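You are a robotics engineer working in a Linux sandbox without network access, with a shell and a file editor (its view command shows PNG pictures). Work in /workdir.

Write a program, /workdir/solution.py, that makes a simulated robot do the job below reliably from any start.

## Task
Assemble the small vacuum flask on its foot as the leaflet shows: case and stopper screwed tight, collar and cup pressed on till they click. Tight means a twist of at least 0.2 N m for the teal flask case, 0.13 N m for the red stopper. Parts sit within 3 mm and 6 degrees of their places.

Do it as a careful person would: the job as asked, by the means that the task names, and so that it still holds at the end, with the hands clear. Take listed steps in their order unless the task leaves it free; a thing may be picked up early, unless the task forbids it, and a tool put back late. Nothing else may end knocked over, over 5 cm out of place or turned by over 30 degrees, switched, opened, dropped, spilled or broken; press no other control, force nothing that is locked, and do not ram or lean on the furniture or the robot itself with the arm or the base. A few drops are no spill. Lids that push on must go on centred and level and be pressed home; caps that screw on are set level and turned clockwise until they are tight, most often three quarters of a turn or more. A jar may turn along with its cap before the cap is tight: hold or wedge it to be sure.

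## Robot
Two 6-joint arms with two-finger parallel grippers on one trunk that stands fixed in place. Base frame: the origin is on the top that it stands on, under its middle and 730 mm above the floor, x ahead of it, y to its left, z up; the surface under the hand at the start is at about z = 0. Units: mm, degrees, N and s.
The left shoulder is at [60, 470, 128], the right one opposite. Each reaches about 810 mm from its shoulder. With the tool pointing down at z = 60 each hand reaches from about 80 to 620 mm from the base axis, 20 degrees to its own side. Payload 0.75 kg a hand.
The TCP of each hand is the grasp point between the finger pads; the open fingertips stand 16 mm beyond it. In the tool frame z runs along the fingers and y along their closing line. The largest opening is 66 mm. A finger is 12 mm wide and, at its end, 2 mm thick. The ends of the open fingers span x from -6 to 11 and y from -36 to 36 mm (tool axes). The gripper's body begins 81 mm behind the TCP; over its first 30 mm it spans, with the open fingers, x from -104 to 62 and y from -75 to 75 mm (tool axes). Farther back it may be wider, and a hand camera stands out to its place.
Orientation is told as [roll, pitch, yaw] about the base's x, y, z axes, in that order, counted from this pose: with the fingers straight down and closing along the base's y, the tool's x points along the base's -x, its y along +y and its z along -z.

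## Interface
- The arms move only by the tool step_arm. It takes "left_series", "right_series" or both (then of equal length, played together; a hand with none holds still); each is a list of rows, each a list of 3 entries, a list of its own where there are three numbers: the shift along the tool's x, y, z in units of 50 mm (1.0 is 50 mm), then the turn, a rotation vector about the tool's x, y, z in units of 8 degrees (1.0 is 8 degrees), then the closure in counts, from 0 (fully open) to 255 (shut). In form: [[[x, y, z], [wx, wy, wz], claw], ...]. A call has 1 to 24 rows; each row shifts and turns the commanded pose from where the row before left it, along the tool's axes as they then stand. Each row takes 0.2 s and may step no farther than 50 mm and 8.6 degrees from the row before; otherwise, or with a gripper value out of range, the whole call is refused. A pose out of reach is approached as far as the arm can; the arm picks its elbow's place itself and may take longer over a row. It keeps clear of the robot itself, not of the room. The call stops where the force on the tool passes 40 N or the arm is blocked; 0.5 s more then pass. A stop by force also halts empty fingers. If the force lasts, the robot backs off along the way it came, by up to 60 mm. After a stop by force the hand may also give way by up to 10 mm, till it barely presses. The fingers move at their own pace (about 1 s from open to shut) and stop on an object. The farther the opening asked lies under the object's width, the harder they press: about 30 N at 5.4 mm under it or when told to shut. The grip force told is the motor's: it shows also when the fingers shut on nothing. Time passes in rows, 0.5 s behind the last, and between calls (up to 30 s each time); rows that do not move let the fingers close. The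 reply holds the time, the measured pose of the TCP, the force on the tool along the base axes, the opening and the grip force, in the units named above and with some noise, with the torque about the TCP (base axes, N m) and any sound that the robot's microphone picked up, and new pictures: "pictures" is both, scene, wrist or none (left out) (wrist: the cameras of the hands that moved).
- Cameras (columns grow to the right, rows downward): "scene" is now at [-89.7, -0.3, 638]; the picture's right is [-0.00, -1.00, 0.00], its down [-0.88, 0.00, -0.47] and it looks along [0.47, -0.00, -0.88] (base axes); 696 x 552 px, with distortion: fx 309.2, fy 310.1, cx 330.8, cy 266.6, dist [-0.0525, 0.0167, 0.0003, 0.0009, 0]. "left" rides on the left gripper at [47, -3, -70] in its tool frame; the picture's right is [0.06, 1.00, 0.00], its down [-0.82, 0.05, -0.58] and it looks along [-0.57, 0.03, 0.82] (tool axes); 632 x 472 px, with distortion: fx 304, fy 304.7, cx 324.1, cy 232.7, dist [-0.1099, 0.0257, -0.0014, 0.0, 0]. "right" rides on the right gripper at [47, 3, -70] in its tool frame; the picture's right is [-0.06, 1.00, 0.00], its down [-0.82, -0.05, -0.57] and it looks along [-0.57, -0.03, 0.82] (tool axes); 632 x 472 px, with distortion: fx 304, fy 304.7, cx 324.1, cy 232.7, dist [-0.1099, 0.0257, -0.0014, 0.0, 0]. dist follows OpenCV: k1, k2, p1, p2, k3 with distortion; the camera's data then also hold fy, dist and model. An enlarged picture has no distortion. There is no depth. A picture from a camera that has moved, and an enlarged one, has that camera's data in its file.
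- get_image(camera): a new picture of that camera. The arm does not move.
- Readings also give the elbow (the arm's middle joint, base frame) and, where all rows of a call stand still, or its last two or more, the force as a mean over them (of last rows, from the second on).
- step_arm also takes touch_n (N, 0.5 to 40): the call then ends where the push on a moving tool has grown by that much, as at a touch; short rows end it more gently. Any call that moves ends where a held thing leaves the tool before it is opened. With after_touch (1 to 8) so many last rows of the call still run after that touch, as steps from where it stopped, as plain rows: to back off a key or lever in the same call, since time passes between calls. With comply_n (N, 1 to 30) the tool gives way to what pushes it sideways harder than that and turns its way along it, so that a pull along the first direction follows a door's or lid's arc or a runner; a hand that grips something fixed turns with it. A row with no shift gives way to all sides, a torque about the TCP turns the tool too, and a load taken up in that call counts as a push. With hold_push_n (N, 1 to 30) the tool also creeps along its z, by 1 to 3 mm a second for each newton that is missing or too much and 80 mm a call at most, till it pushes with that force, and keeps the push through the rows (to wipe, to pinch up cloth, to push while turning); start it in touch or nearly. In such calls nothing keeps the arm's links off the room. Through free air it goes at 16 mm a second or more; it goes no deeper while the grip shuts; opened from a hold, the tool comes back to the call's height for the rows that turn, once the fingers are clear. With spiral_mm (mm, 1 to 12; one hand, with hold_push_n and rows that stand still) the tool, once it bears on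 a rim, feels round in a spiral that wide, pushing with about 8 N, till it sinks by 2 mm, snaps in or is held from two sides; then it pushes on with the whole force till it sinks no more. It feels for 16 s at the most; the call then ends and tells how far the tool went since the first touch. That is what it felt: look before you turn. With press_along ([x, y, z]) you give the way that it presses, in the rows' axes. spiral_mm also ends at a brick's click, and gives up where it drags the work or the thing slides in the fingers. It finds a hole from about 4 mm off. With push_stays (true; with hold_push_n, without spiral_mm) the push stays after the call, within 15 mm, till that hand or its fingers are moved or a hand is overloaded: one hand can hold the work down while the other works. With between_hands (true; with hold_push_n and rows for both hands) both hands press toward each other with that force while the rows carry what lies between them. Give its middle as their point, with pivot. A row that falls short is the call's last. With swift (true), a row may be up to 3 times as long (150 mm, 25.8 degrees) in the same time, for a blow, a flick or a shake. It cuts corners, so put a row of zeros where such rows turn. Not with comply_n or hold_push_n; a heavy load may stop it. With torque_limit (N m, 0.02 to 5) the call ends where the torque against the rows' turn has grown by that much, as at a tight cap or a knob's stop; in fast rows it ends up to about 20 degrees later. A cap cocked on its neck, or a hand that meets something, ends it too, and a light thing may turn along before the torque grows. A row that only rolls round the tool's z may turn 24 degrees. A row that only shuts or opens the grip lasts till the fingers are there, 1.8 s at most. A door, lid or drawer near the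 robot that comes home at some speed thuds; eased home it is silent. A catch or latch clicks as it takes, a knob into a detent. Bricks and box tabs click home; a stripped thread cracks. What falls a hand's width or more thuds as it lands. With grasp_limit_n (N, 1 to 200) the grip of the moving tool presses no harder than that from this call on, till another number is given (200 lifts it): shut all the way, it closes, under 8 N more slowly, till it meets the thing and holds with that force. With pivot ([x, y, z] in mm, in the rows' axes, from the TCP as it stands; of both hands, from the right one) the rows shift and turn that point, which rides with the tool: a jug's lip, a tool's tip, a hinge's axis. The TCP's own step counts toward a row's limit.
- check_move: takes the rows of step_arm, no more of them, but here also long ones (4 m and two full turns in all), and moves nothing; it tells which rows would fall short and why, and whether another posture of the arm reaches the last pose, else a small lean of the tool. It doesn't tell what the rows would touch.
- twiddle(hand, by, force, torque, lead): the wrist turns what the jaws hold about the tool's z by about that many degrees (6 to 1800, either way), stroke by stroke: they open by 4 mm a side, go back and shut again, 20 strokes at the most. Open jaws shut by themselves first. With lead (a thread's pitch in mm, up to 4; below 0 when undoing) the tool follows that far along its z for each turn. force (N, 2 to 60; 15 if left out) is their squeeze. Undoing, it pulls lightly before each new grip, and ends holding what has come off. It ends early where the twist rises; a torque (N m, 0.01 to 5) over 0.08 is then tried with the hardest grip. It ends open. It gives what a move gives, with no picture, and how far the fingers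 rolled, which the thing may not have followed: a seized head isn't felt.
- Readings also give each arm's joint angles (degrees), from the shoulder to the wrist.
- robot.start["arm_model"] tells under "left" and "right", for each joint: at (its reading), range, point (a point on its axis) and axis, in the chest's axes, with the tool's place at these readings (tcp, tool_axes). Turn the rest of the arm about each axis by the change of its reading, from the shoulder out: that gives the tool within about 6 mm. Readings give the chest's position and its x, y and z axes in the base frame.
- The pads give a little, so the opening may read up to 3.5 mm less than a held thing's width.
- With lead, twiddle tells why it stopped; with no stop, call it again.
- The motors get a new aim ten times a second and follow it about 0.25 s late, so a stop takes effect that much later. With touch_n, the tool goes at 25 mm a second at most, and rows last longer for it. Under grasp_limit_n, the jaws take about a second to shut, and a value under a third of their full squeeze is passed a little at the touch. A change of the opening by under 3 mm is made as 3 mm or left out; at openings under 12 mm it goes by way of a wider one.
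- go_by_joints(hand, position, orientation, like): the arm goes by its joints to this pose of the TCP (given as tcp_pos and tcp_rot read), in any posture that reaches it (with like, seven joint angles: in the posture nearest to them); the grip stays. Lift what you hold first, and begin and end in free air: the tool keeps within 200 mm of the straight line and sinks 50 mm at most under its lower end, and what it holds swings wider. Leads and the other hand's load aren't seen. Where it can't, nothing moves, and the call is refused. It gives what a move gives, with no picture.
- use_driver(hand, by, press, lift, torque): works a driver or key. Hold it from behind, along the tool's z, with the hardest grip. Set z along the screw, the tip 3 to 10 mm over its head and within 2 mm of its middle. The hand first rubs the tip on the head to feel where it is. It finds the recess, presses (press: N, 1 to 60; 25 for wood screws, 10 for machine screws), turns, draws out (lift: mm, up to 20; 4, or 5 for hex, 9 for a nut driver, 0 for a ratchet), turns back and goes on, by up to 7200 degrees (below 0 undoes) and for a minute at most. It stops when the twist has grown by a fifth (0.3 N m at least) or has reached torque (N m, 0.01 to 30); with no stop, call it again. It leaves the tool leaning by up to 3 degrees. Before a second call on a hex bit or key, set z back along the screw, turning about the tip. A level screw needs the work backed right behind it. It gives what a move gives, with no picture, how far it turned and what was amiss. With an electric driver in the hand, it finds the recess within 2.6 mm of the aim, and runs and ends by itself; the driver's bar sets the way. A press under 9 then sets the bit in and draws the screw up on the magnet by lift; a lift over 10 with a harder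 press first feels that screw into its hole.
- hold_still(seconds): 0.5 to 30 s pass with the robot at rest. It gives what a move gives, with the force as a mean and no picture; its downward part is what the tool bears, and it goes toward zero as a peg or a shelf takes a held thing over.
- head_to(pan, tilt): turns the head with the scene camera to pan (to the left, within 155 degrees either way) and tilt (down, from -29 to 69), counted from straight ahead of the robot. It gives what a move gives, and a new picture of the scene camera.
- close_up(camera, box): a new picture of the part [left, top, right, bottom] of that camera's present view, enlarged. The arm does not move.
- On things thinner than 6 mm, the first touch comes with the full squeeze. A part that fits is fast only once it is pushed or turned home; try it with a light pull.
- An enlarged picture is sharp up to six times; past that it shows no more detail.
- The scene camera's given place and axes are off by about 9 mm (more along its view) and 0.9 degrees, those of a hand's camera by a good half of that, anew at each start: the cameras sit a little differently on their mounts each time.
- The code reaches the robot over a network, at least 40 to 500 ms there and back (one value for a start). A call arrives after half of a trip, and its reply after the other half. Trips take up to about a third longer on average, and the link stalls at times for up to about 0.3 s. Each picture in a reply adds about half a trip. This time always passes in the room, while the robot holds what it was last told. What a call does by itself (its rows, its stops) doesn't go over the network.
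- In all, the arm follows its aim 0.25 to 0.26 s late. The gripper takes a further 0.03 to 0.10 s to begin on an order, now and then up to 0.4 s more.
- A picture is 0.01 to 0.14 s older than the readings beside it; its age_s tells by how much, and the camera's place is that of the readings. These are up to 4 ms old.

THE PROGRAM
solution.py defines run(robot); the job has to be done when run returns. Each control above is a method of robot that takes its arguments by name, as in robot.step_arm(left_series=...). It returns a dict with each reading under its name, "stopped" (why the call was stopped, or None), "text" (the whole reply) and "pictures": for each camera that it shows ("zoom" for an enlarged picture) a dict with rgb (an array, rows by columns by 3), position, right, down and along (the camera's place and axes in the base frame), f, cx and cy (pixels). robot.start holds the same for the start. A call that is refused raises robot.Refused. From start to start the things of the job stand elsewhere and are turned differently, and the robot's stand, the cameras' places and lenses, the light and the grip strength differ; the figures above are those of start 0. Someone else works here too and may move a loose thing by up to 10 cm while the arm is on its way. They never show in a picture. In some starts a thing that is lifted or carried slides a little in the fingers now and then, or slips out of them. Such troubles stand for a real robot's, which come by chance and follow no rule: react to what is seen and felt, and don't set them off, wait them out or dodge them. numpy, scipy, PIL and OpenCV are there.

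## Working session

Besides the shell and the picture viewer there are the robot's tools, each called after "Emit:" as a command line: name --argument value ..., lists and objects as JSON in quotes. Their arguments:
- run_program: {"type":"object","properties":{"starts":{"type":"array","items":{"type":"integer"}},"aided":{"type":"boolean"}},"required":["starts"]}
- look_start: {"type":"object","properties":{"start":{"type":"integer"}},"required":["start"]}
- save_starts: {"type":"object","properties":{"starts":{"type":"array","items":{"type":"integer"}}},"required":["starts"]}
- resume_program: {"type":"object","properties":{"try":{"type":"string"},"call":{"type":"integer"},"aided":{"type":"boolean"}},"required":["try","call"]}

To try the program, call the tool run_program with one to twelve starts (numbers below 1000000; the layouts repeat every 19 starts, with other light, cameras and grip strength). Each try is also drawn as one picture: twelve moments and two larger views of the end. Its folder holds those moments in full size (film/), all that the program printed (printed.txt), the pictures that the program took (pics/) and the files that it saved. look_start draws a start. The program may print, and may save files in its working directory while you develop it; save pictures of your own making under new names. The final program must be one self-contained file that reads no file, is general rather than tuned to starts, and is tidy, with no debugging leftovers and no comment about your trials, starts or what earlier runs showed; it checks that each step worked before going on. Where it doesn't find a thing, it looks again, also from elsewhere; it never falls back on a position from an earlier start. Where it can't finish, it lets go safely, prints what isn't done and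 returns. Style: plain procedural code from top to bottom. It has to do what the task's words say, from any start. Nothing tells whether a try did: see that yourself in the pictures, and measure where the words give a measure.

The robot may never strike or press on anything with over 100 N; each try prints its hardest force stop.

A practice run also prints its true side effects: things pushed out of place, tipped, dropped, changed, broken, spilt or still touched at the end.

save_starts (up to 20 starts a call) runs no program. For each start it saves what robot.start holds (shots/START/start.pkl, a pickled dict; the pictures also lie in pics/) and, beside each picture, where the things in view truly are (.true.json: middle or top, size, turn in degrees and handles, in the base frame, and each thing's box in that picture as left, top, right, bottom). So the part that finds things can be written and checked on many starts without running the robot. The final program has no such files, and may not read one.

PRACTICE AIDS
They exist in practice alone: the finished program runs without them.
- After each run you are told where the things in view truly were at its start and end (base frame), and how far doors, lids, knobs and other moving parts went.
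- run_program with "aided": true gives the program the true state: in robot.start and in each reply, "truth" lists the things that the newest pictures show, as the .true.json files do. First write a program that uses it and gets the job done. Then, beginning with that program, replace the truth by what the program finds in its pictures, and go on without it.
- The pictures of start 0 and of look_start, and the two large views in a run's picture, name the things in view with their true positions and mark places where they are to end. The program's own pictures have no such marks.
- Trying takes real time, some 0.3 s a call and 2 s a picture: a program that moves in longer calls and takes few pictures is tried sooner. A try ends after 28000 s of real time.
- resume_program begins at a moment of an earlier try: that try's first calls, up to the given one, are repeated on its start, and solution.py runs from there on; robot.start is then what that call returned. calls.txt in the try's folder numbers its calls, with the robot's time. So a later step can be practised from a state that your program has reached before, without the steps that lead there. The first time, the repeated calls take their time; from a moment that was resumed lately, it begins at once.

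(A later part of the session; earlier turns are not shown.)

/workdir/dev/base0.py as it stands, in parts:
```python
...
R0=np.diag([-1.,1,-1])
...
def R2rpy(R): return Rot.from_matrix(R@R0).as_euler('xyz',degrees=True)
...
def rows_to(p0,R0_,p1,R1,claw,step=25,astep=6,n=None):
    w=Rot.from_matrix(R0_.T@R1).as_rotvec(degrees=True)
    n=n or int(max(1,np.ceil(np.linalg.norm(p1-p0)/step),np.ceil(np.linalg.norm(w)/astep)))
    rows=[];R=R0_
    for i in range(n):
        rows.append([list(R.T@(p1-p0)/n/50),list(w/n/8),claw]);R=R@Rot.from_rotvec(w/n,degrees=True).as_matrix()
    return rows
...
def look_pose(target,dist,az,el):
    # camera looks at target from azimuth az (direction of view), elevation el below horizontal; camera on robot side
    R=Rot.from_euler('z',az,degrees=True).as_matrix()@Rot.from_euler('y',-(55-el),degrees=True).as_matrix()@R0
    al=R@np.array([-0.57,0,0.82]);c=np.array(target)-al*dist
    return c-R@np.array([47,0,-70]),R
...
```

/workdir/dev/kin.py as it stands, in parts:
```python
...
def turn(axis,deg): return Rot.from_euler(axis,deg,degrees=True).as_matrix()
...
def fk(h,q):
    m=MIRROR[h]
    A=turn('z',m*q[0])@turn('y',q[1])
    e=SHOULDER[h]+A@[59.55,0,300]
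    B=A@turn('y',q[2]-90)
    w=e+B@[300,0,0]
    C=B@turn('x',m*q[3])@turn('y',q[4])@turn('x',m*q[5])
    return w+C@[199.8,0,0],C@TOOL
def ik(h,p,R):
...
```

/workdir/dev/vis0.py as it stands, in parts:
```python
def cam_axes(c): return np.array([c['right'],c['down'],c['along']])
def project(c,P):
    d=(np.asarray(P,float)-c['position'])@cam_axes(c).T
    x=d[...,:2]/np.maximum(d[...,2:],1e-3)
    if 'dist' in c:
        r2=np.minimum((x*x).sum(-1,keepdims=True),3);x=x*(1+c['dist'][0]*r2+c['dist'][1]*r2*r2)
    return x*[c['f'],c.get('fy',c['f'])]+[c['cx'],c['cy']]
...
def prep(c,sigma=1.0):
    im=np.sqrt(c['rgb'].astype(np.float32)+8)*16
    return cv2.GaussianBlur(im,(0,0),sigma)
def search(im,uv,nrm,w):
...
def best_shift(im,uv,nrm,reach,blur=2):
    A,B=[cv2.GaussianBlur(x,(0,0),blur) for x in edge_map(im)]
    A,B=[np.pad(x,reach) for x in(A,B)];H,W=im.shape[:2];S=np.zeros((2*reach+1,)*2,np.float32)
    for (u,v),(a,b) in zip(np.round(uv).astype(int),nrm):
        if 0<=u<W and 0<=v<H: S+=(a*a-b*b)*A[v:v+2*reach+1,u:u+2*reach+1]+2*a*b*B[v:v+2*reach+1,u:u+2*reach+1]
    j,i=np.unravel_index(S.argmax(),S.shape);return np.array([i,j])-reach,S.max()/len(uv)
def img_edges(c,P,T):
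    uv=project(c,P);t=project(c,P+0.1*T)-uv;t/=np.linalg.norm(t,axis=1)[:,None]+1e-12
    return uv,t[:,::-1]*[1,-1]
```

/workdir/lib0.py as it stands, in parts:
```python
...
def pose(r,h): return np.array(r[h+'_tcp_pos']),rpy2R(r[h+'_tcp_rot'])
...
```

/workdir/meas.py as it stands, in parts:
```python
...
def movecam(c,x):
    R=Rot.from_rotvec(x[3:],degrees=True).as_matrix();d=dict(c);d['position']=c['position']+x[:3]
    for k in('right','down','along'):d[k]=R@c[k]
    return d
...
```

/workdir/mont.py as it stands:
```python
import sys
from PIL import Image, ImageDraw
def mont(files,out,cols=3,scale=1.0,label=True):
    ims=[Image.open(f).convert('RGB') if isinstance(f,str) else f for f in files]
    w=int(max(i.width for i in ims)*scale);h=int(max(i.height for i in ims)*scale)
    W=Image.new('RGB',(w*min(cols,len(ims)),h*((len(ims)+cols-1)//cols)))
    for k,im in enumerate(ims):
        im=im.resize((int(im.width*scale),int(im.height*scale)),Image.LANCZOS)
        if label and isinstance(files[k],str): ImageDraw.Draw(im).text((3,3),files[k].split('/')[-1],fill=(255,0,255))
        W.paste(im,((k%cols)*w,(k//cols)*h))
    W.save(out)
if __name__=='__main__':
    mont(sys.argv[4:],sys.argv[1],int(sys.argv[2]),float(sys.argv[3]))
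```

```bash
cd /workdir; cat > fing.py <<'EOF'
from meas import *
from itertools import product
log,fr=pickle.load(open('runs/007_start0/log.pkl','rb'))
def toolcam(r,h,z,x):
    p,R=pose(r,h);c=dict(z);c['position']=R.T@(z['position']-p)
    for k in('right','down','along'):c[k]=R.T@z[k]
    return movecam(c,x)
X0=np.array([4.3,-2.9,4,-.5,-.05,.08])
c=toolcam(log[0][2],'left',log[0][3],X0)
def back(u,y):
    d=cam_axes(c).T@[(u[0]-c['cx'])/c['f'],(u[1]-c['cy'])/c['f'],1];P=c['position']+d*(-33-y-c['position'][1])/d[1];return np.array([P[0],y,P[2]])
v=np.r_[back((139,159),0),back((147,208),0),back((87,370),0),back((133,158),1.2),back((40,197),5)];print(v.reshape(5,3))
def fpts(v,o):
    A,B,C,E,D=v.reshape(5,3);P=[];T=[]
    for s in(-1,1):
        for a,b,k in((A,B,14),(B,C,24),(E,D,24)):
            u=(np.arange(k)+1.5)/(k+2);q=(a+u[:,None]*(b-a)+[0,o/2,0])*[1,s,1];P.append(q);T.append(np.tile((b-a)*[1,s,1]/np.linalg.norm(b-a),(k,1)))
    return np.vstack(P),np.vstack(T)
V=[(h,r[h+'_opening'],r,z) for h,cl,r,z in log[:10] if cl<255];ims=[prep(x[3]) for x in V];xr=np.zeros(6);v0=v.copy();xl=X0.copy()
for rnd in range(2):
  for w in(20,12,8,6,4,3,3):
    obs=[]
    for (h,o,r,z),im in zip(V,ims):
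        cc=toolcam(r,h,z,xl if h=='left' else xr);uv,nr=img_edges(cc,*fpts(v,o));of,g=search(im,uv,nr,w);ok=(g>5)&(uv>4).all(1)&(uv<[628,468]).all(1)&(h=='left' or rnd>0);obs.append((ok,nr[ok],(uv+of[:,None]*nr)[ok]))
    def res(u):
        out=[(u[:15]-v0)*.1,u[15:21]/[4,4,4,.5,.5,.5],(u[21:]-X0)/[.1,.5,.1,.1,.1,.1]]
        for (h,o,r,z),(ok,nr,q) in zip(V,obs): out.append(((project(toolcam(r,h,z,u[21:] if h=='left' else u[15:21]),fpts(u[:15],o)[0][ok])-q)*nr).sum(1))
        return np.concatenate(out)
    s=least_squares(res,np.r_[v,xr,xl],loss='soft_l1',f_scale=w/4);v=s.x[:15];xr=s.x[15:21];xl=s.x[21:]
  print(v.reshape(5,3),xr,xl,np.median(abs(s.fun)))
  if rnd==0:
    h,o,r,z=V[4]
    def sc(t):
        uv,nr=img_edges(toolcam(r,h,z,np.r_[t,0,0,0]),*fpts(v,o));of,g=search(ims[4],uv,nr,6);return (np.minimum(g,6)*np.exp(-of**2/16)).sum()
    xr[:3]=max(product(np.arange(-9,9,1.5),repeat=3),key=sc)
M=[]
for i in range(19):
    s=pickle.load(open(f'shots/{i}/start.pkl','rb'))
    for h in('left','right'):
        z=s['pictures'][h];im=prep(z,.7);P,T=fpts(v,66)
        def sc(t):
            uv,nr=img_edges(toolcam(s,h,z,np.r_[0,0,t,0,0,0]),P,T);return best_shift(im,uv,nr,45,1)
        t=max(range(-10,11,2),key=lambda t:sc(t)[1]);sh=sc(t)[0];c0=toolcam(s,h,z,np.zeros(6))
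        x=np.r_[[0,0,t]-(sh[0]*c0['right']+sh[1]*c0['down'])*.29,0,0,0]
        for w in(8,5,3,3):
            uv,nr=img_edges(toolcam(s,h,z,x),P,T);of,g=search(im,uv,nr,w);q=uv+of[:,None]*nr;ok=g>3
            f=least_squares(lambda x:np.r_[((project(toolcam(s,h,z,x),P)-q)*nr).sum(1)[ok],x[3:]*2],x,loss='cauchy',f_scale=w/4);x=f.x
        M.append(np.r_[x,np.median(abs(f.fun))])
M=np.array(M);ok=M[:,6]<.3;print(ok.sum(),'mean',M[ok].mean(0),'sd',M[ok].std(0),abs(M[ok]).max(0))
out=[]
for h,o,r,z in (V[0],V[2],V[5]):
    im=z['rgb'].copy()
    for u in project(toolcam(r,h,z,xl if h=='left' else xr),fpts(v,o)[0]): cv2.circle(im,tuple(np.round(u).astype(int)),1,(255,0,0),-1)
    out.append(Image.fromarray(im))
mont(out,'/tmp/a.png',3,1)
EOF
python3 fing.py
```

```text
[[  8.92   0.    15.48]
 [ -1.16   0.    15.82]
 [ -5.6    0.   -17.88]
 [  8.73   1.2   16.08]
 [ 15.56   5.    -8.54]]
[[  4.11  -0.1   15.12]
 [ -0.52  -0.21  14.93]
 [-15.69   4.56 -18.81]
 [ 14.93  -6.03   8.84]
 [ 22.57 -14.51  -1.46]] [-0. -0.  0. -0. -0. -0.] [ 4.3  -3.21  4.   -0.79 -0.04  0.31] 0.5593585560620218
[[12.71 -0.13  9.23]
 [-0.39 -0.24 15.08]
 [-3.56  0.72  7.76]
 [13.01 -8.37 -3.06]
 [12.1  -7.99 -1.03]] [-1.64 -7.7  -9.16 -3.    0.06 -4.73] [ 4.3  -3.21  4.   -0.51 -0.05 -0.06] 0.44228952024720813
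34 mean [ 4.06  1.87  3.42  0.19 -0.45  0.91  0.17] sd [4.12 4.62 8.43 1.91 2.11 2.25 0.06] [11.8  13.17 15.27  5.24  7.12  9.02  0.29]
```

View /tmp/a.png

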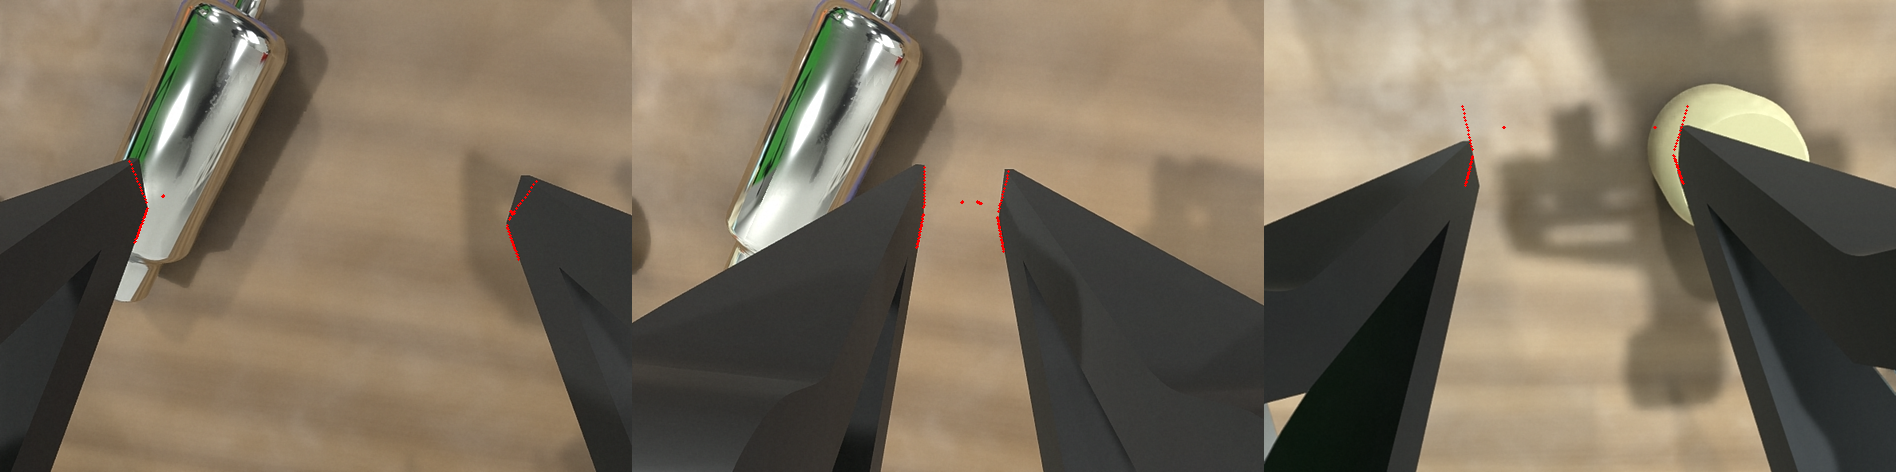

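```bash
cd /workdir; python3 - <<'EOF'
s=open('fing.py').read()
s=s.replace("obs.append((ok,nr[ok],(uv+of[:,None]*nr)[ok]))","obs.append((ok,nr[ok],(uv+of[:,None]*nr)[ok]))")
s=s.replace("out.append(((project(toolcam(r,h,z,u[21:] if h=='left' else u[15:21]),fpts(u[:15],o)[0][ok])-q)*nr).sum(1))",
"uv,nr=img_edges(toolcam(r,h,z,u[21:] if h=='left' else u[15:21]),*fpts(u[:15],o));out.append(((uv[ok]-q)*nr[ok]).sum(1))")
s=s.replace("back((87,370),0)","back((87,370),1.8)").replace("back((40,197),5)","back((40,197),6)")
s=s.replace("for rnd in range(2):","""def sc0(v):
    return sum((lambda of,g:(np.minimum(g,8)*np.exp(-of**2/16)).sum())(*search(im,*img_edges(toolcam(r,h,z,X0),*fpts(v,o)),6)) for (h,o,r,z),im in zip(V[:3],ims))
for i,u,rng in((2,(87,370),np.arange(0,5,.3)),(4,(40,197),np.arange(2,14,.3))):
    def mk(y): w=v.copy();w[3*i:3*i+3]=back(u,y);return w
    v=max(map(mk,rng),key=sc0)
v0=v.copy();print(v.reshape(5,3))
for rnd in range(2):""").replace("for w in(20,12,8,6,4,3,3)","for w in(8,6,4,3,3)")
open('fing.py','w').write(s)
EOF
python3 fing.py
```

```text
[[  8.92   0.    15.48]
 [ -1.16   0.    15.82]
 [ -9.39   1.8  -14.73]
 [  8.73   1.2   16.08]
 [ 14.44   6.    -6.77]]
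[[  8.92   0.    15.48]
 [ -1.16   0.    15.82]
 [-10.66   2.4  -13.68]
 [  8.73   1.2   16.08]
 [  5.83  13.7    6.85]]
[[  8.92  -0.01  15.34]
 [ -0.52  -0.18  14.86]
 [-11.27   2.9  -13.39]
 [  9.7    0.14  15.47]
 [ 10.96   7.97   4.03]] [-0.  0.  0. -0.  0.  0.] [ 4.3  -3.65  4.   -0.94 -0.04  0.07] 0.530746999624255
[[  8.92  -0.02  15.25]
 [ -0.63  -0.12  15.02]
 [-11.33   2.92 -13.37]
 [  8.67   1.92  16.45]
 [ 10.6    7.85   5.08]] [ 3.44  0.12 -7.19 -0.6  -0.28  0.48] [ 4.3  -3.6   4.   -0.93 -0.03  0.11] 0.3686988722979835
38 mean [ 0.83 -0.79 -0.75 -0.07  0.03  0.01  0.08] sd [4.38 3.15 4.09 0.37 0.25 0.38 0.03] [9.74 7.71 8.32 1.   0.71 0.87 0.2 ]
```

View /tmp/a.png

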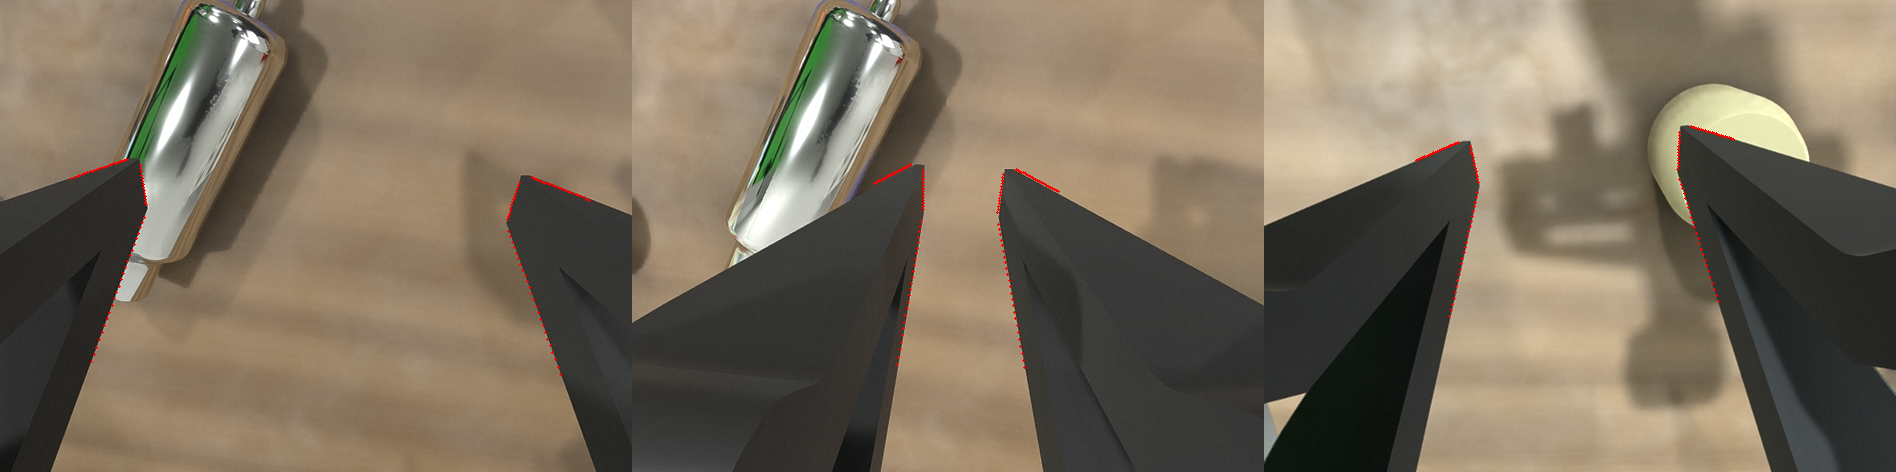

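```bash
cd /workdir; cat dev/base0.py dev/kin.py > solution.py; cat >> solution.py <<'EOF'
def run(robot):
    def goq(h,q):
        p,R=fk(h,q)
        try: return robot.go_by_joints(hand=h,position=list(p),orientation=list(R2rpy(R)),like=list(np.insert(q,2,0)))
        except robot.Refused as e: print('refused',q,e)
    park={'left':np.array([250,480,280.]),'right':np.array([250,-480,280.])}
    for h in park: goq(h,ik(h,park[h],R0)[0])
    h='left'
    for yaw in (0,-45,-90,-135,-180,45):
        R=turn('z',yaw)@R0;p0=np.array([230,230,150.])
        goq(h,ik(h,p0,R)[0])
        for tgt in ((100,0,40),(0,110,40)):
            tgt=np.array(tgt,float);a=tgt*[2.4,2.4,1];b=tgt*[.3,.3,1]
            rows=rows_to(p0,R,a,R,0,n=1)+rows_to(a,R,b,R,0,n=21)
            c=robot.check_move(left_series=rows);t=c['text']
            import re
            m=re.search(r'rows? (\d+)',t);k=int(m.group(1)) if m else 99
            print(yaw,tgt,'first short at',a+(b-a)*(k-1)/21,t[:230])
    goq(h,ik(h,np.array([230,230,150.]),turn('z',-90)@R0)[0])
    r=robot.step_arm(left_series=rows_to(np.array([230,230,150.]),turn('z',-90)@R0,np.array([110,30,70.]),turn('z',-90)@R0,0));print(r['text'][:300],r['stopped'])
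    r=goq('right',ik('right',*look_pose([0,0,200],400,110,10))[0])
    robot.get_image(camera='right')
EOF
```

```text
(no output)
```

Emit:
run_program --starts '[7]' --aided true

```text
start 7: the program ran to its end; ended at 25 s after 24 calls; force stops 0; side effects: none; picture: runs/008_start7/film.png
truly, at the start (base frame, mm): black liner cushion middle [165.0, -90.0, 10.0], turned -92.0 degrees; silvered glass liner middle [230.0, 158.0, 24.0], turned 121.0 degrees; orange shoulder ring middle [362.0, 373.0, 7.0], turned -160.0 degrees; white mouth seal middle [414.0, 268.0, 6.0], turned -89.0 degrees; teal flask case middle [350.0, -78.0, 24.0], turned 111.0 degrees; cream pouring collar middle [446.0, 68.0, 11.0], turned 93.0 degrees; red stopper middle [194.0, -257.0, 15.0], turned -67.0 degrees; cream cup middle [310.0, -170.0, 29.0], turned 175.0 degrees; flask foot middle [300.0, 30.0, 16.0], turned -90.0 degrees; flask leaflet middle [607.0, -6.0, 133.0], turned -85.0 degrees
truly, at the end (base frame, mm): black liner cushion middle [165.0, -90.0, 10.0], turned -92.0 degrees; silvered glass liner middle [230.0, 158.0, 24.0], turned 121.0 degrees; orange shoulder ring middle [362.0, 373.0, 7.0], turned -160.0 degrees; white mouth seal middle [414.0, 268.0, 6.0], turned -89.0 degrees; teal flask case middle [350.0, -78.0, 24.0], turned 111.0 degrees; cream pouring collar middle [446.0, 68.0, 11.0], turned 93.0 degrees; red stopper middle [194.0, -257.0, 15.0], turned -67.0 degrees; cream cup middle [310.0, -170.0, 29.0], turned 175.0 degrees; flask foot middle [300.0, 30.0, 16.0], turned -90.0 degrees
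  40.] first short at [160.   0.  40.] left hand would fall short: row 9, 10, 11, 12, 13, 14, 15, 16, 17, 18, 19, 20, 21, 22 (row 9: the arm would meet the robot's body; short by 9.0 mm and 0.0 degrees; no clear posture reaches the last pose from here)
-90 [  0. 110.  40.] first short at [  0. 264.  40.] left hand would fall short: row 1, 2, 3, 4, 5, 6, 7, 8, 9, 10, 11, 12, 13, 14, 15, 16, 17, 18, 19, 20, 21, 22 (row 1: the arm would meet the robot's body; short by 125.0 mm and 0.0 degrees; no clear posture reaches the last pose f
-135 [100.   0.  40.] first short at [160.   0.  40.] left hand would fall short: row 9, 10, 11, 12, 13, 14, 15, 16, 17, 18, 19, 20, 21, 22 (row 9: the arm would meet the robot's body; short by 11.0 mm and 0.0 degrees; no clear posture reaches the last pose from here)
-135 [  0. 110.  40.] first short at [  0. 264.  40.] left hand would fall short: row 1, 2, 3, 4, 5, 6, 7, 8, 9, 10, 11, 12, 13, 14, 15, 16, 17, 18, 19, 20, 21, 22 (row 1: the arm would meet the robot's body; short by 125.0 mm and 0.0 degrees; no clear posture reaches the last pose f
-180 [100.   0.  40.] first short at [160.   0.  40.] left hand would fall short: row 9, 10, 11, 12, 13, 14, 15, 16, 17, 18, 19, 20, 21, 22 (row 9: the arm would meet the robot's body; short by 9.0 mm and 0.0 degrees; no clear posture reaches the last pose from here)
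-180 [  0. 110.  40.] first short at [  0. 264.  40.] left hand would fall short: row 1, 2, 3, 4, 5, 6, 7, 8, 9, 10, 11, 12, 13, 14, 15, 16, 17, 18, 19, 20, 21, 22 (row 1: the arm would meet the robot's body; short by 125.0 mm and 0.0 degrees; no clear posture reaches the last pose f
45 [100.   0.  40.] first short at [160.   0.  40.] left hand would fall short: row 9, 10, 11, 12, 13, 14, 15, 16, 17, 18, 19, 20, 21, 22 (row 9: the arm would meet the robot's body; short by 11.0 mm and 0.0 degrees; no clear posture reaches the last pose from here)
45 [  0. 110.  40.] first short at [  0. 264.  40.] left hand would fall short: row 1, 2, 3, 4, 5, 6, 7, 8, 9, 10, 11, 12, 13, 14, 15, 16, 17, 18, 19, 20, 21, 22 (row 1: the arm would meet the robot's body; short by 125.0 mm and 0.0 degrees; no clear posture reaches the last pose f
time_s: 22.9
left_tcp_pos: [147.7, 99.6, 91.0]
left_tcp_rot: [-0.2, 1.1, -89.9]
left_ft_force: [0.1, 3.1, -0.6]
left_torque: [0.08, 0.04, 0.02]
left_opening: 66.1
left_grip_force: 0.0
left_joint angles: [76.7, 10.0, 0.0, 104.1, -0.1, 67.0, -13.2]
left_elbow: [85.0, 361.9, 413.0]
left hand out of rea None
```

```bash
cd /workdir; cat runs/008_start7/printed.txt; ls runs/008_start7/pics | tail -2
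```

```text
0 [100.   0.  40.] first short at [160.   0.  40.] left hand would fall short: row 9, 10, 11, 12, 13, 14, 15, 16, 17, 18, 19, 20, 21, 22 (row 9: the arm would meet the robot's body; short by 9.0 mm and 0.0 degrees; no clear posture reaches the last pose from here)
0 [  0. 110.  40.] first short at [  0. 264.  40.] left hand would fall short: row 1, 2, 3, 4, 5, 6, 7, 8, 9, 10, 11, 12, 13, 14, 15, 16, 17, 18, 19, 20, 21, 22 (row 1: the arm would meet the robot's body; short by 125.0 mm and 0.0 degrees; no clear posture reaches the last pose f
-45 [100.   0.  40.] first short at [160.   0.  40.] left hand would fall short: row 9, 10, 11, 12, 13, 14, 15, 16, 17, 18, 19, 20, 21, 22 (row 9: the arm would meet the robot's body; short by 11.0 mm and 0.0 degrees; no clear posture reaches the last pose from here)
-45 [  0. 110.  40.] first short at [  0. 264.  40.] left hand would fall short: row 1, 2, 3, 4, 5, 6, 7, 8, 9, 10, 11, 12, 13, 14, 15, 16, 17, 18, 19, 20, 21, 22 (row 1: the arm would meet the robot's body; short by 125.0 mm and 0.0 degrees; no clear posture reaches the last pose f
-90 [100.   0.  40.] first short at [160.   0.  40.] left hand would fall short: row 9, 10, 11, 12, 13, 14, 15, 16, 17, 18, 19, 20, 21, 22 (row 9: the arm would meet the robot's body; short by 9.0 mm and 0.0 degrees; no clear posture reaches the last pose from here)
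-90 [  0. 110.  40.] first short at [  0. 264.  40.] left hand would fall short: row 1, 2, 3, 4, 5, 6, 7, 8, 9, 10, 11, 12, 13, 14, 15, 16, 17, 18, 19, 20, 21, 22 (row 1: the arm would meet the robot's body; short by 125.0 mm and 0.0 degrees; no clear posture reaches the last pose f
-135 [100.   0.  40.] first short at [160.   0.  40.] left hand would fall short: row 9, 10, 11, 12, 13, 14, 15, 16, 17, 18, 19, 20, 21, 22 (row 9: the arm would meet the robot's body; short by 11.0 mm and 0.0 degrees; no clear posture reaches the last pose from here)
-135 [  0. 110.  40.] first short at [  0. 264.  40.] left hand would fall short: row 1, 2, 3, 4, 5, 6, 7, 8, 9, 10, 11, 12, 13, 14, 15, 16, 17, 18, 19, 20, 21, 22 (row 1: the arm would meet the robot's body; short by 125.0 mm and 0.0 degrees; no clear posture reaches the last pose f
-180 [100.   0.  40.] first short at [160.   0.  40.] left hand would fall short: row 9, 10, 11, 12, 13, 14, 15, 16, 17, 18, 19, 20, 21, 22 (row 9: the arm would meet the robot's body; short by 9.0 mm and 0.0 degrees; no clear posture reaches the last pose from here)
-180 [  0. 110.  40.] first short at [  0. 264.  40.] left hand would fall short: row 1, 2, 3, 4, 5, 6, 7, 8, 9, 10, 11, 12, 13, 14, 15, 16, 17, 18, 19, 20, 21, 22 (row 1: the arm would meet the robot's body; short by 125.0 mm and 0.0 degrees; no clear posture reaches the last pose f
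45 [100.   0.  40.] first short at [160.   0.  40.] left hand would fall short: row 9, 10, 11, 12, 13, 14, 15, 16, 17, 18, 19, 20, 21, 22 (row 9: the arm would meet the robot's body; short by 11.0 mm and 0.0 degrees; no clear posture reaches the last pose from here)
45 [  0. 110.  40.] first short at [  0. 264.  40.] left hand would fall short: row 1, 2, 3, 4, 5, 6, 7, 8, 9, 10, 11, 12, 13, 14, 15, 16, 17, 18, 19, 20, 21, 22 (row 1: the arm would meet the robot's body; short by 125.0 mm and 0.0 degrees; no clear posture reaches the last pose f
time_s: 22.9
left_tcp_pos: [147.7, 99.6, 91.0]
left_tcp_rot: [-0.2, 1.1, -89.9]
left_ft_force: [0.1, 3.1, -0.6]
left_torque: [0.08, 0.04, 0.02]
left_opening: 66.1
left_grip_force: 0.0
left_joint angles: [76.7, 10.0, 0.0, 104.1, -0.1, 67.0, -13.2]
left_elbow: [85.0, 361.9, 413.0]
left hand out of rea None
028_right.json
028_right.png
```

```bash
cd /workdir; cat dev/base0.py dev/kin.py > solution.py; cat >> solution.py <<'EOF'
import re
def run(robot):
    def goq(h,q):
        p,R=fk(h,q)
        try: return robot.go_by_joints(hand=h,position=list(p),orientation=list(R2rpy(R)),like=list(np.insert(q,2,0)))
        except robot.Refused as e: print('refused',q,e)
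    park={'left':np.array([250,480,280.]),'right':np.array([250,-480,280.])}
    for h in park: goq(h,ik(h,park[h],R0)[0])
    for h in park:
      for q in ([60,20,85,0,75,0],[60,-20,120,0,70,0],[60,-10,60,0,100,0],[60,0,125,0,40,0],[60,-30,140,0,40,0],[60,35,65,0,80,0]):
        q=np.array(q,float)
        if h=='right' and q[1]<-15: continue
        goq(h,q);rows=[]
        for i in range(24):
            q2=q+[2,0,0,0,0,0];rows+=rows_to(*fk(h,q),*fk(h,q2),0,n=1);q=q2
        t=robot.check_move(**{h+'_series':rows})['text'];m=re.search(r'rows? (\d+)',t);k=int(m.group(1)) if m else 99
        print(h,q,fk(h,q)[0],'waist',60+2*k,t[-200:])
      goq(h,ik(h,park[h],R0)[0])
    h='left';p0=np.array([230,230,150.]);goq(h,ik(h,p0,R0)[0])
    for tgt in ((75,27,60),(108,38,30),(93,129,30),(9,139,30),(62,321,30),(140,50,60)):
        print(tgt,robot.check_move(left_series=rows_to(p0,R0,np.array(tgt,float),R0,0,n=1))['text'])
EOF
```

```text
(no output)
```

Emit:
run_program --starts '[7]' --aided true

```text
start 7: the program ran to its end; ended at 33 s after 31 calls; force stops 0; side effects: none; picture: runs/009_start7/film.png
truly, at the start (base frame, mm): black liner cushion middle [165.0, -90.0, 10.0], turned -92.0 degrees; silvered glass liner middle [230.0, 158.0, 24.0], turned 121.0 degrees; orange shoulder ring middle [362.0, 373.0, 7.0], turned -160.0 degrees; white mouth seal middle [414.0, 268.0, 6.0], turned -89.0 degrees; teal flask case middle [350.0, -78.0, 24.0], turned 111.0 degrees; cream pouring collar middle [446.0, 68.0, 11.0], turned 93.0 degrees; red stopper middle [194.0, -257.0, 15.0], turned -67.0 degrees; cream cup middle [310.0, -170.0, 29.0], turned 175.0 degrees; flask foot middle [300.0, 30.0, 16.0], turned -90.0 degrees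; flask leaflet middle [607.0, -6.0, 133.0], turned -85.0 degrees
truly, at the end (base frame, mm): black liner cushion middle [165.0, -90.0, 10.0], turned -92.0 degrees; silvered glass liner middle [216.0, 182.0, 24.0], turned 121.0 degrees; orange shoulder ring middle [362.0, 373.0, 7.0], turned -160.0 degrees; white mouth seal middle [414.0, 268.0, 6.0], turned -89.0 degrees; teal flask case middle [350.0, -78.0, 24.0], turned 111.0 degrees; cream pouring collar middle [446.0, 68.0, 11.0], turned 93.0 degrees; red stopper middle [194.0, -257.0, 15.0], turned -67.0 degrees; cream cup middle [310.0, -170.0, 29.0], turned 175.0 degrees; flask foot middle [300.0, 30.0, 16.0], turned -90.0 degrees; burnt flower die middle [270.0, 640.0, 16.0], turned -90.0 degrees; flask leaflet middle [607.0, -6.0, 133.0], turned -85.0 degrees
43.6  112.09] waist 78 short: row 9, 10, 11, 12, 13, 14, 15, 16, 17, 18, 19, 20, 21, 22, 23, 24 (row 9: the arm would meet the robot's body; short by 9.0 mm and 1.0 degrees; no clear posture reaches the last pose from here)
right [108. -10.  60.   0. 100.   0.] [ -43.91 -150.19  453.59] waist 78 short: row 9, 10, 11, 12, 13, 14, 15, 16, 17, 18, 19, 20, 21, 22, 23, 24 (row 9: the arm would meet the robot's body; short by 7.0 mm and 1.0 degrees; no clear posture reaches the last pose from here)
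right [108.   0. 125.   0.  40.   0.] [ -50.32 -130.47   62.94] waist 78 short: row 9, 10, 11, 12, 13, 14, 15, 16, 17, 18, 19, 20, 21, 22, 23, 24 (row 9: the arm would meet the robot's body; short by 8.0 mm and 1.0 degrees; no clear posture reaches the last pose from here)
right [108.  35.  65.   0.  80.   0.] [-99.54  21.03  87.69] waist 78 hort: row 9, 10, 11, 12, 13, 14, 15, 16, 17, 18, 19, 20, 21, 22, 23, 24 (row 9: the arm would meet the robot's body; short by 11.0 mm and 1.0 degrees; no clear posture reaches the last pose from here)
(75, 27, 60) left hand would fall short: row 1 (row 1: the arm would meet the robot's body; short by 119.0 mm and 0.0 degrees; no clear posture reaches the last pose from here; it does with the tool turned by [0.0, 30.0, 0.0] degrees about the base axes)
(108, 38, 30) left hand would fall short: row 1 (row 1: the arm would meet the robot's body; short by 84.0 mm and 0.0 degrees; no clear posture reaches the last pose from here; it does with the tool turned by [-21.0, 21.0, 0.0] degrees about the base axes)
(93, 129, 30) left hand would fall short: row 1 (row 1: the arm would meet the robot's body; short by 61.0 mm and 0.0 degrees; no clear posture reaches the last pose from here; it does with the tool turned by [0.0, 15.0, 0.0] degrees about the base axes)
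(9, 139, 30) left hand would fall short: row 1 (row 1: the arm would meet the robot's body; short by 142.0 mm and 0.0 degrees; no clear posture reaches the last pose from here)
(62, 321, 30) left hand would fall short: row 1 (row 1: the arm would meet the robot's body; short by 51.0 mm and 0.0 degrees; no clear posture reaches the last pose from here; it does with the tool turned by [21.0, 21.0, 0.0] degrees about the base axes)
(140, 50, 60) left hand would fall short: row 1 (row 1: the arm would meet the robot's body; short by 32.0 mm and 0.0 degrees; no clear posture reaches the last pose from here; it does with the tool turned by [-11.0, 11.0, 0.0] degrees about the base axes)
```

```bash
cd /workdir; head -n 6 runs/009_start7/printed.txt
```

```text
left [108.  20.  85.   0.  75.   0.] [-78.55  43.6  112.09] waist 78 short: row 9, 10, 11, 12, 13, 14, 15, 16, 17, 18, 19, 20, 21, 22, 23, 24 (row 9: the arm would meet the robot's body; short by 9.0 mm and 1.0 degrees; no clear posture reaches the last pose from here)
left [108. -20. 120.   0.  70.   0.] [-27.6  200.39 181.42] waist 78 short: row 9, 10, 11, 12, 13, 14, 15, 16, 17, 18, 19, 20, 21, 22, 23, 24 (row 9: the arm would meet the robot's body; short by 6.0 mm and 1.0 degrees; no clear posture reaches the last pose from here)
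left [108. -10.  60.   0. 100.   0.] [-43.91 150.19 453.59] waist 78 short: row 9, 10, 11, 12, 13, 14, 15, 16, 17, 18, 19, 20, 21, 22, 23, 24 (row 9: the arm would meet the robot's body; short by 7.0 mm and 1.0 degrees; no clear posture reaches the last pose from here)
left [108.   0. 125.   0.  40.   0.] [-50.32 130.47  62.94] waist 78 short: row 9, 10, 11, 12, 13, 14, 15, 16, 17, 18, 19, 20, 21, 22, 23, 24 (row 9: the arm would meet the robot's body; short by 8.0 mm and 1.0 degrees; no clear posture reaches the last pose from here)
left [108. -30. 140.   0.  40.   0.] [-27.57 200.49 141.94] waist 78 short: row 9, 10, 11, 12, 13, 14, 15, 16, 17, 18, 19, 20, 21, 22, 23, 24 (row 9: the arm would meet the robot's body; short by 6.0 mm and 1.0 degrees; no clear posture reaches the last pose from here)
left [108.  35.  65.   0.  80.   0.] [-99.54 -21.03  87.69] waist 78 hort: row 9, 10, 11, 12, 13, 14, 15, 16, 17, 18, 19, 20, 21, 22, 23, 24 (row 9: the arm would meet the robot's body; short by 10.0 mm and 1.0 degrees; no clear posture reaches the last pose from here)
```

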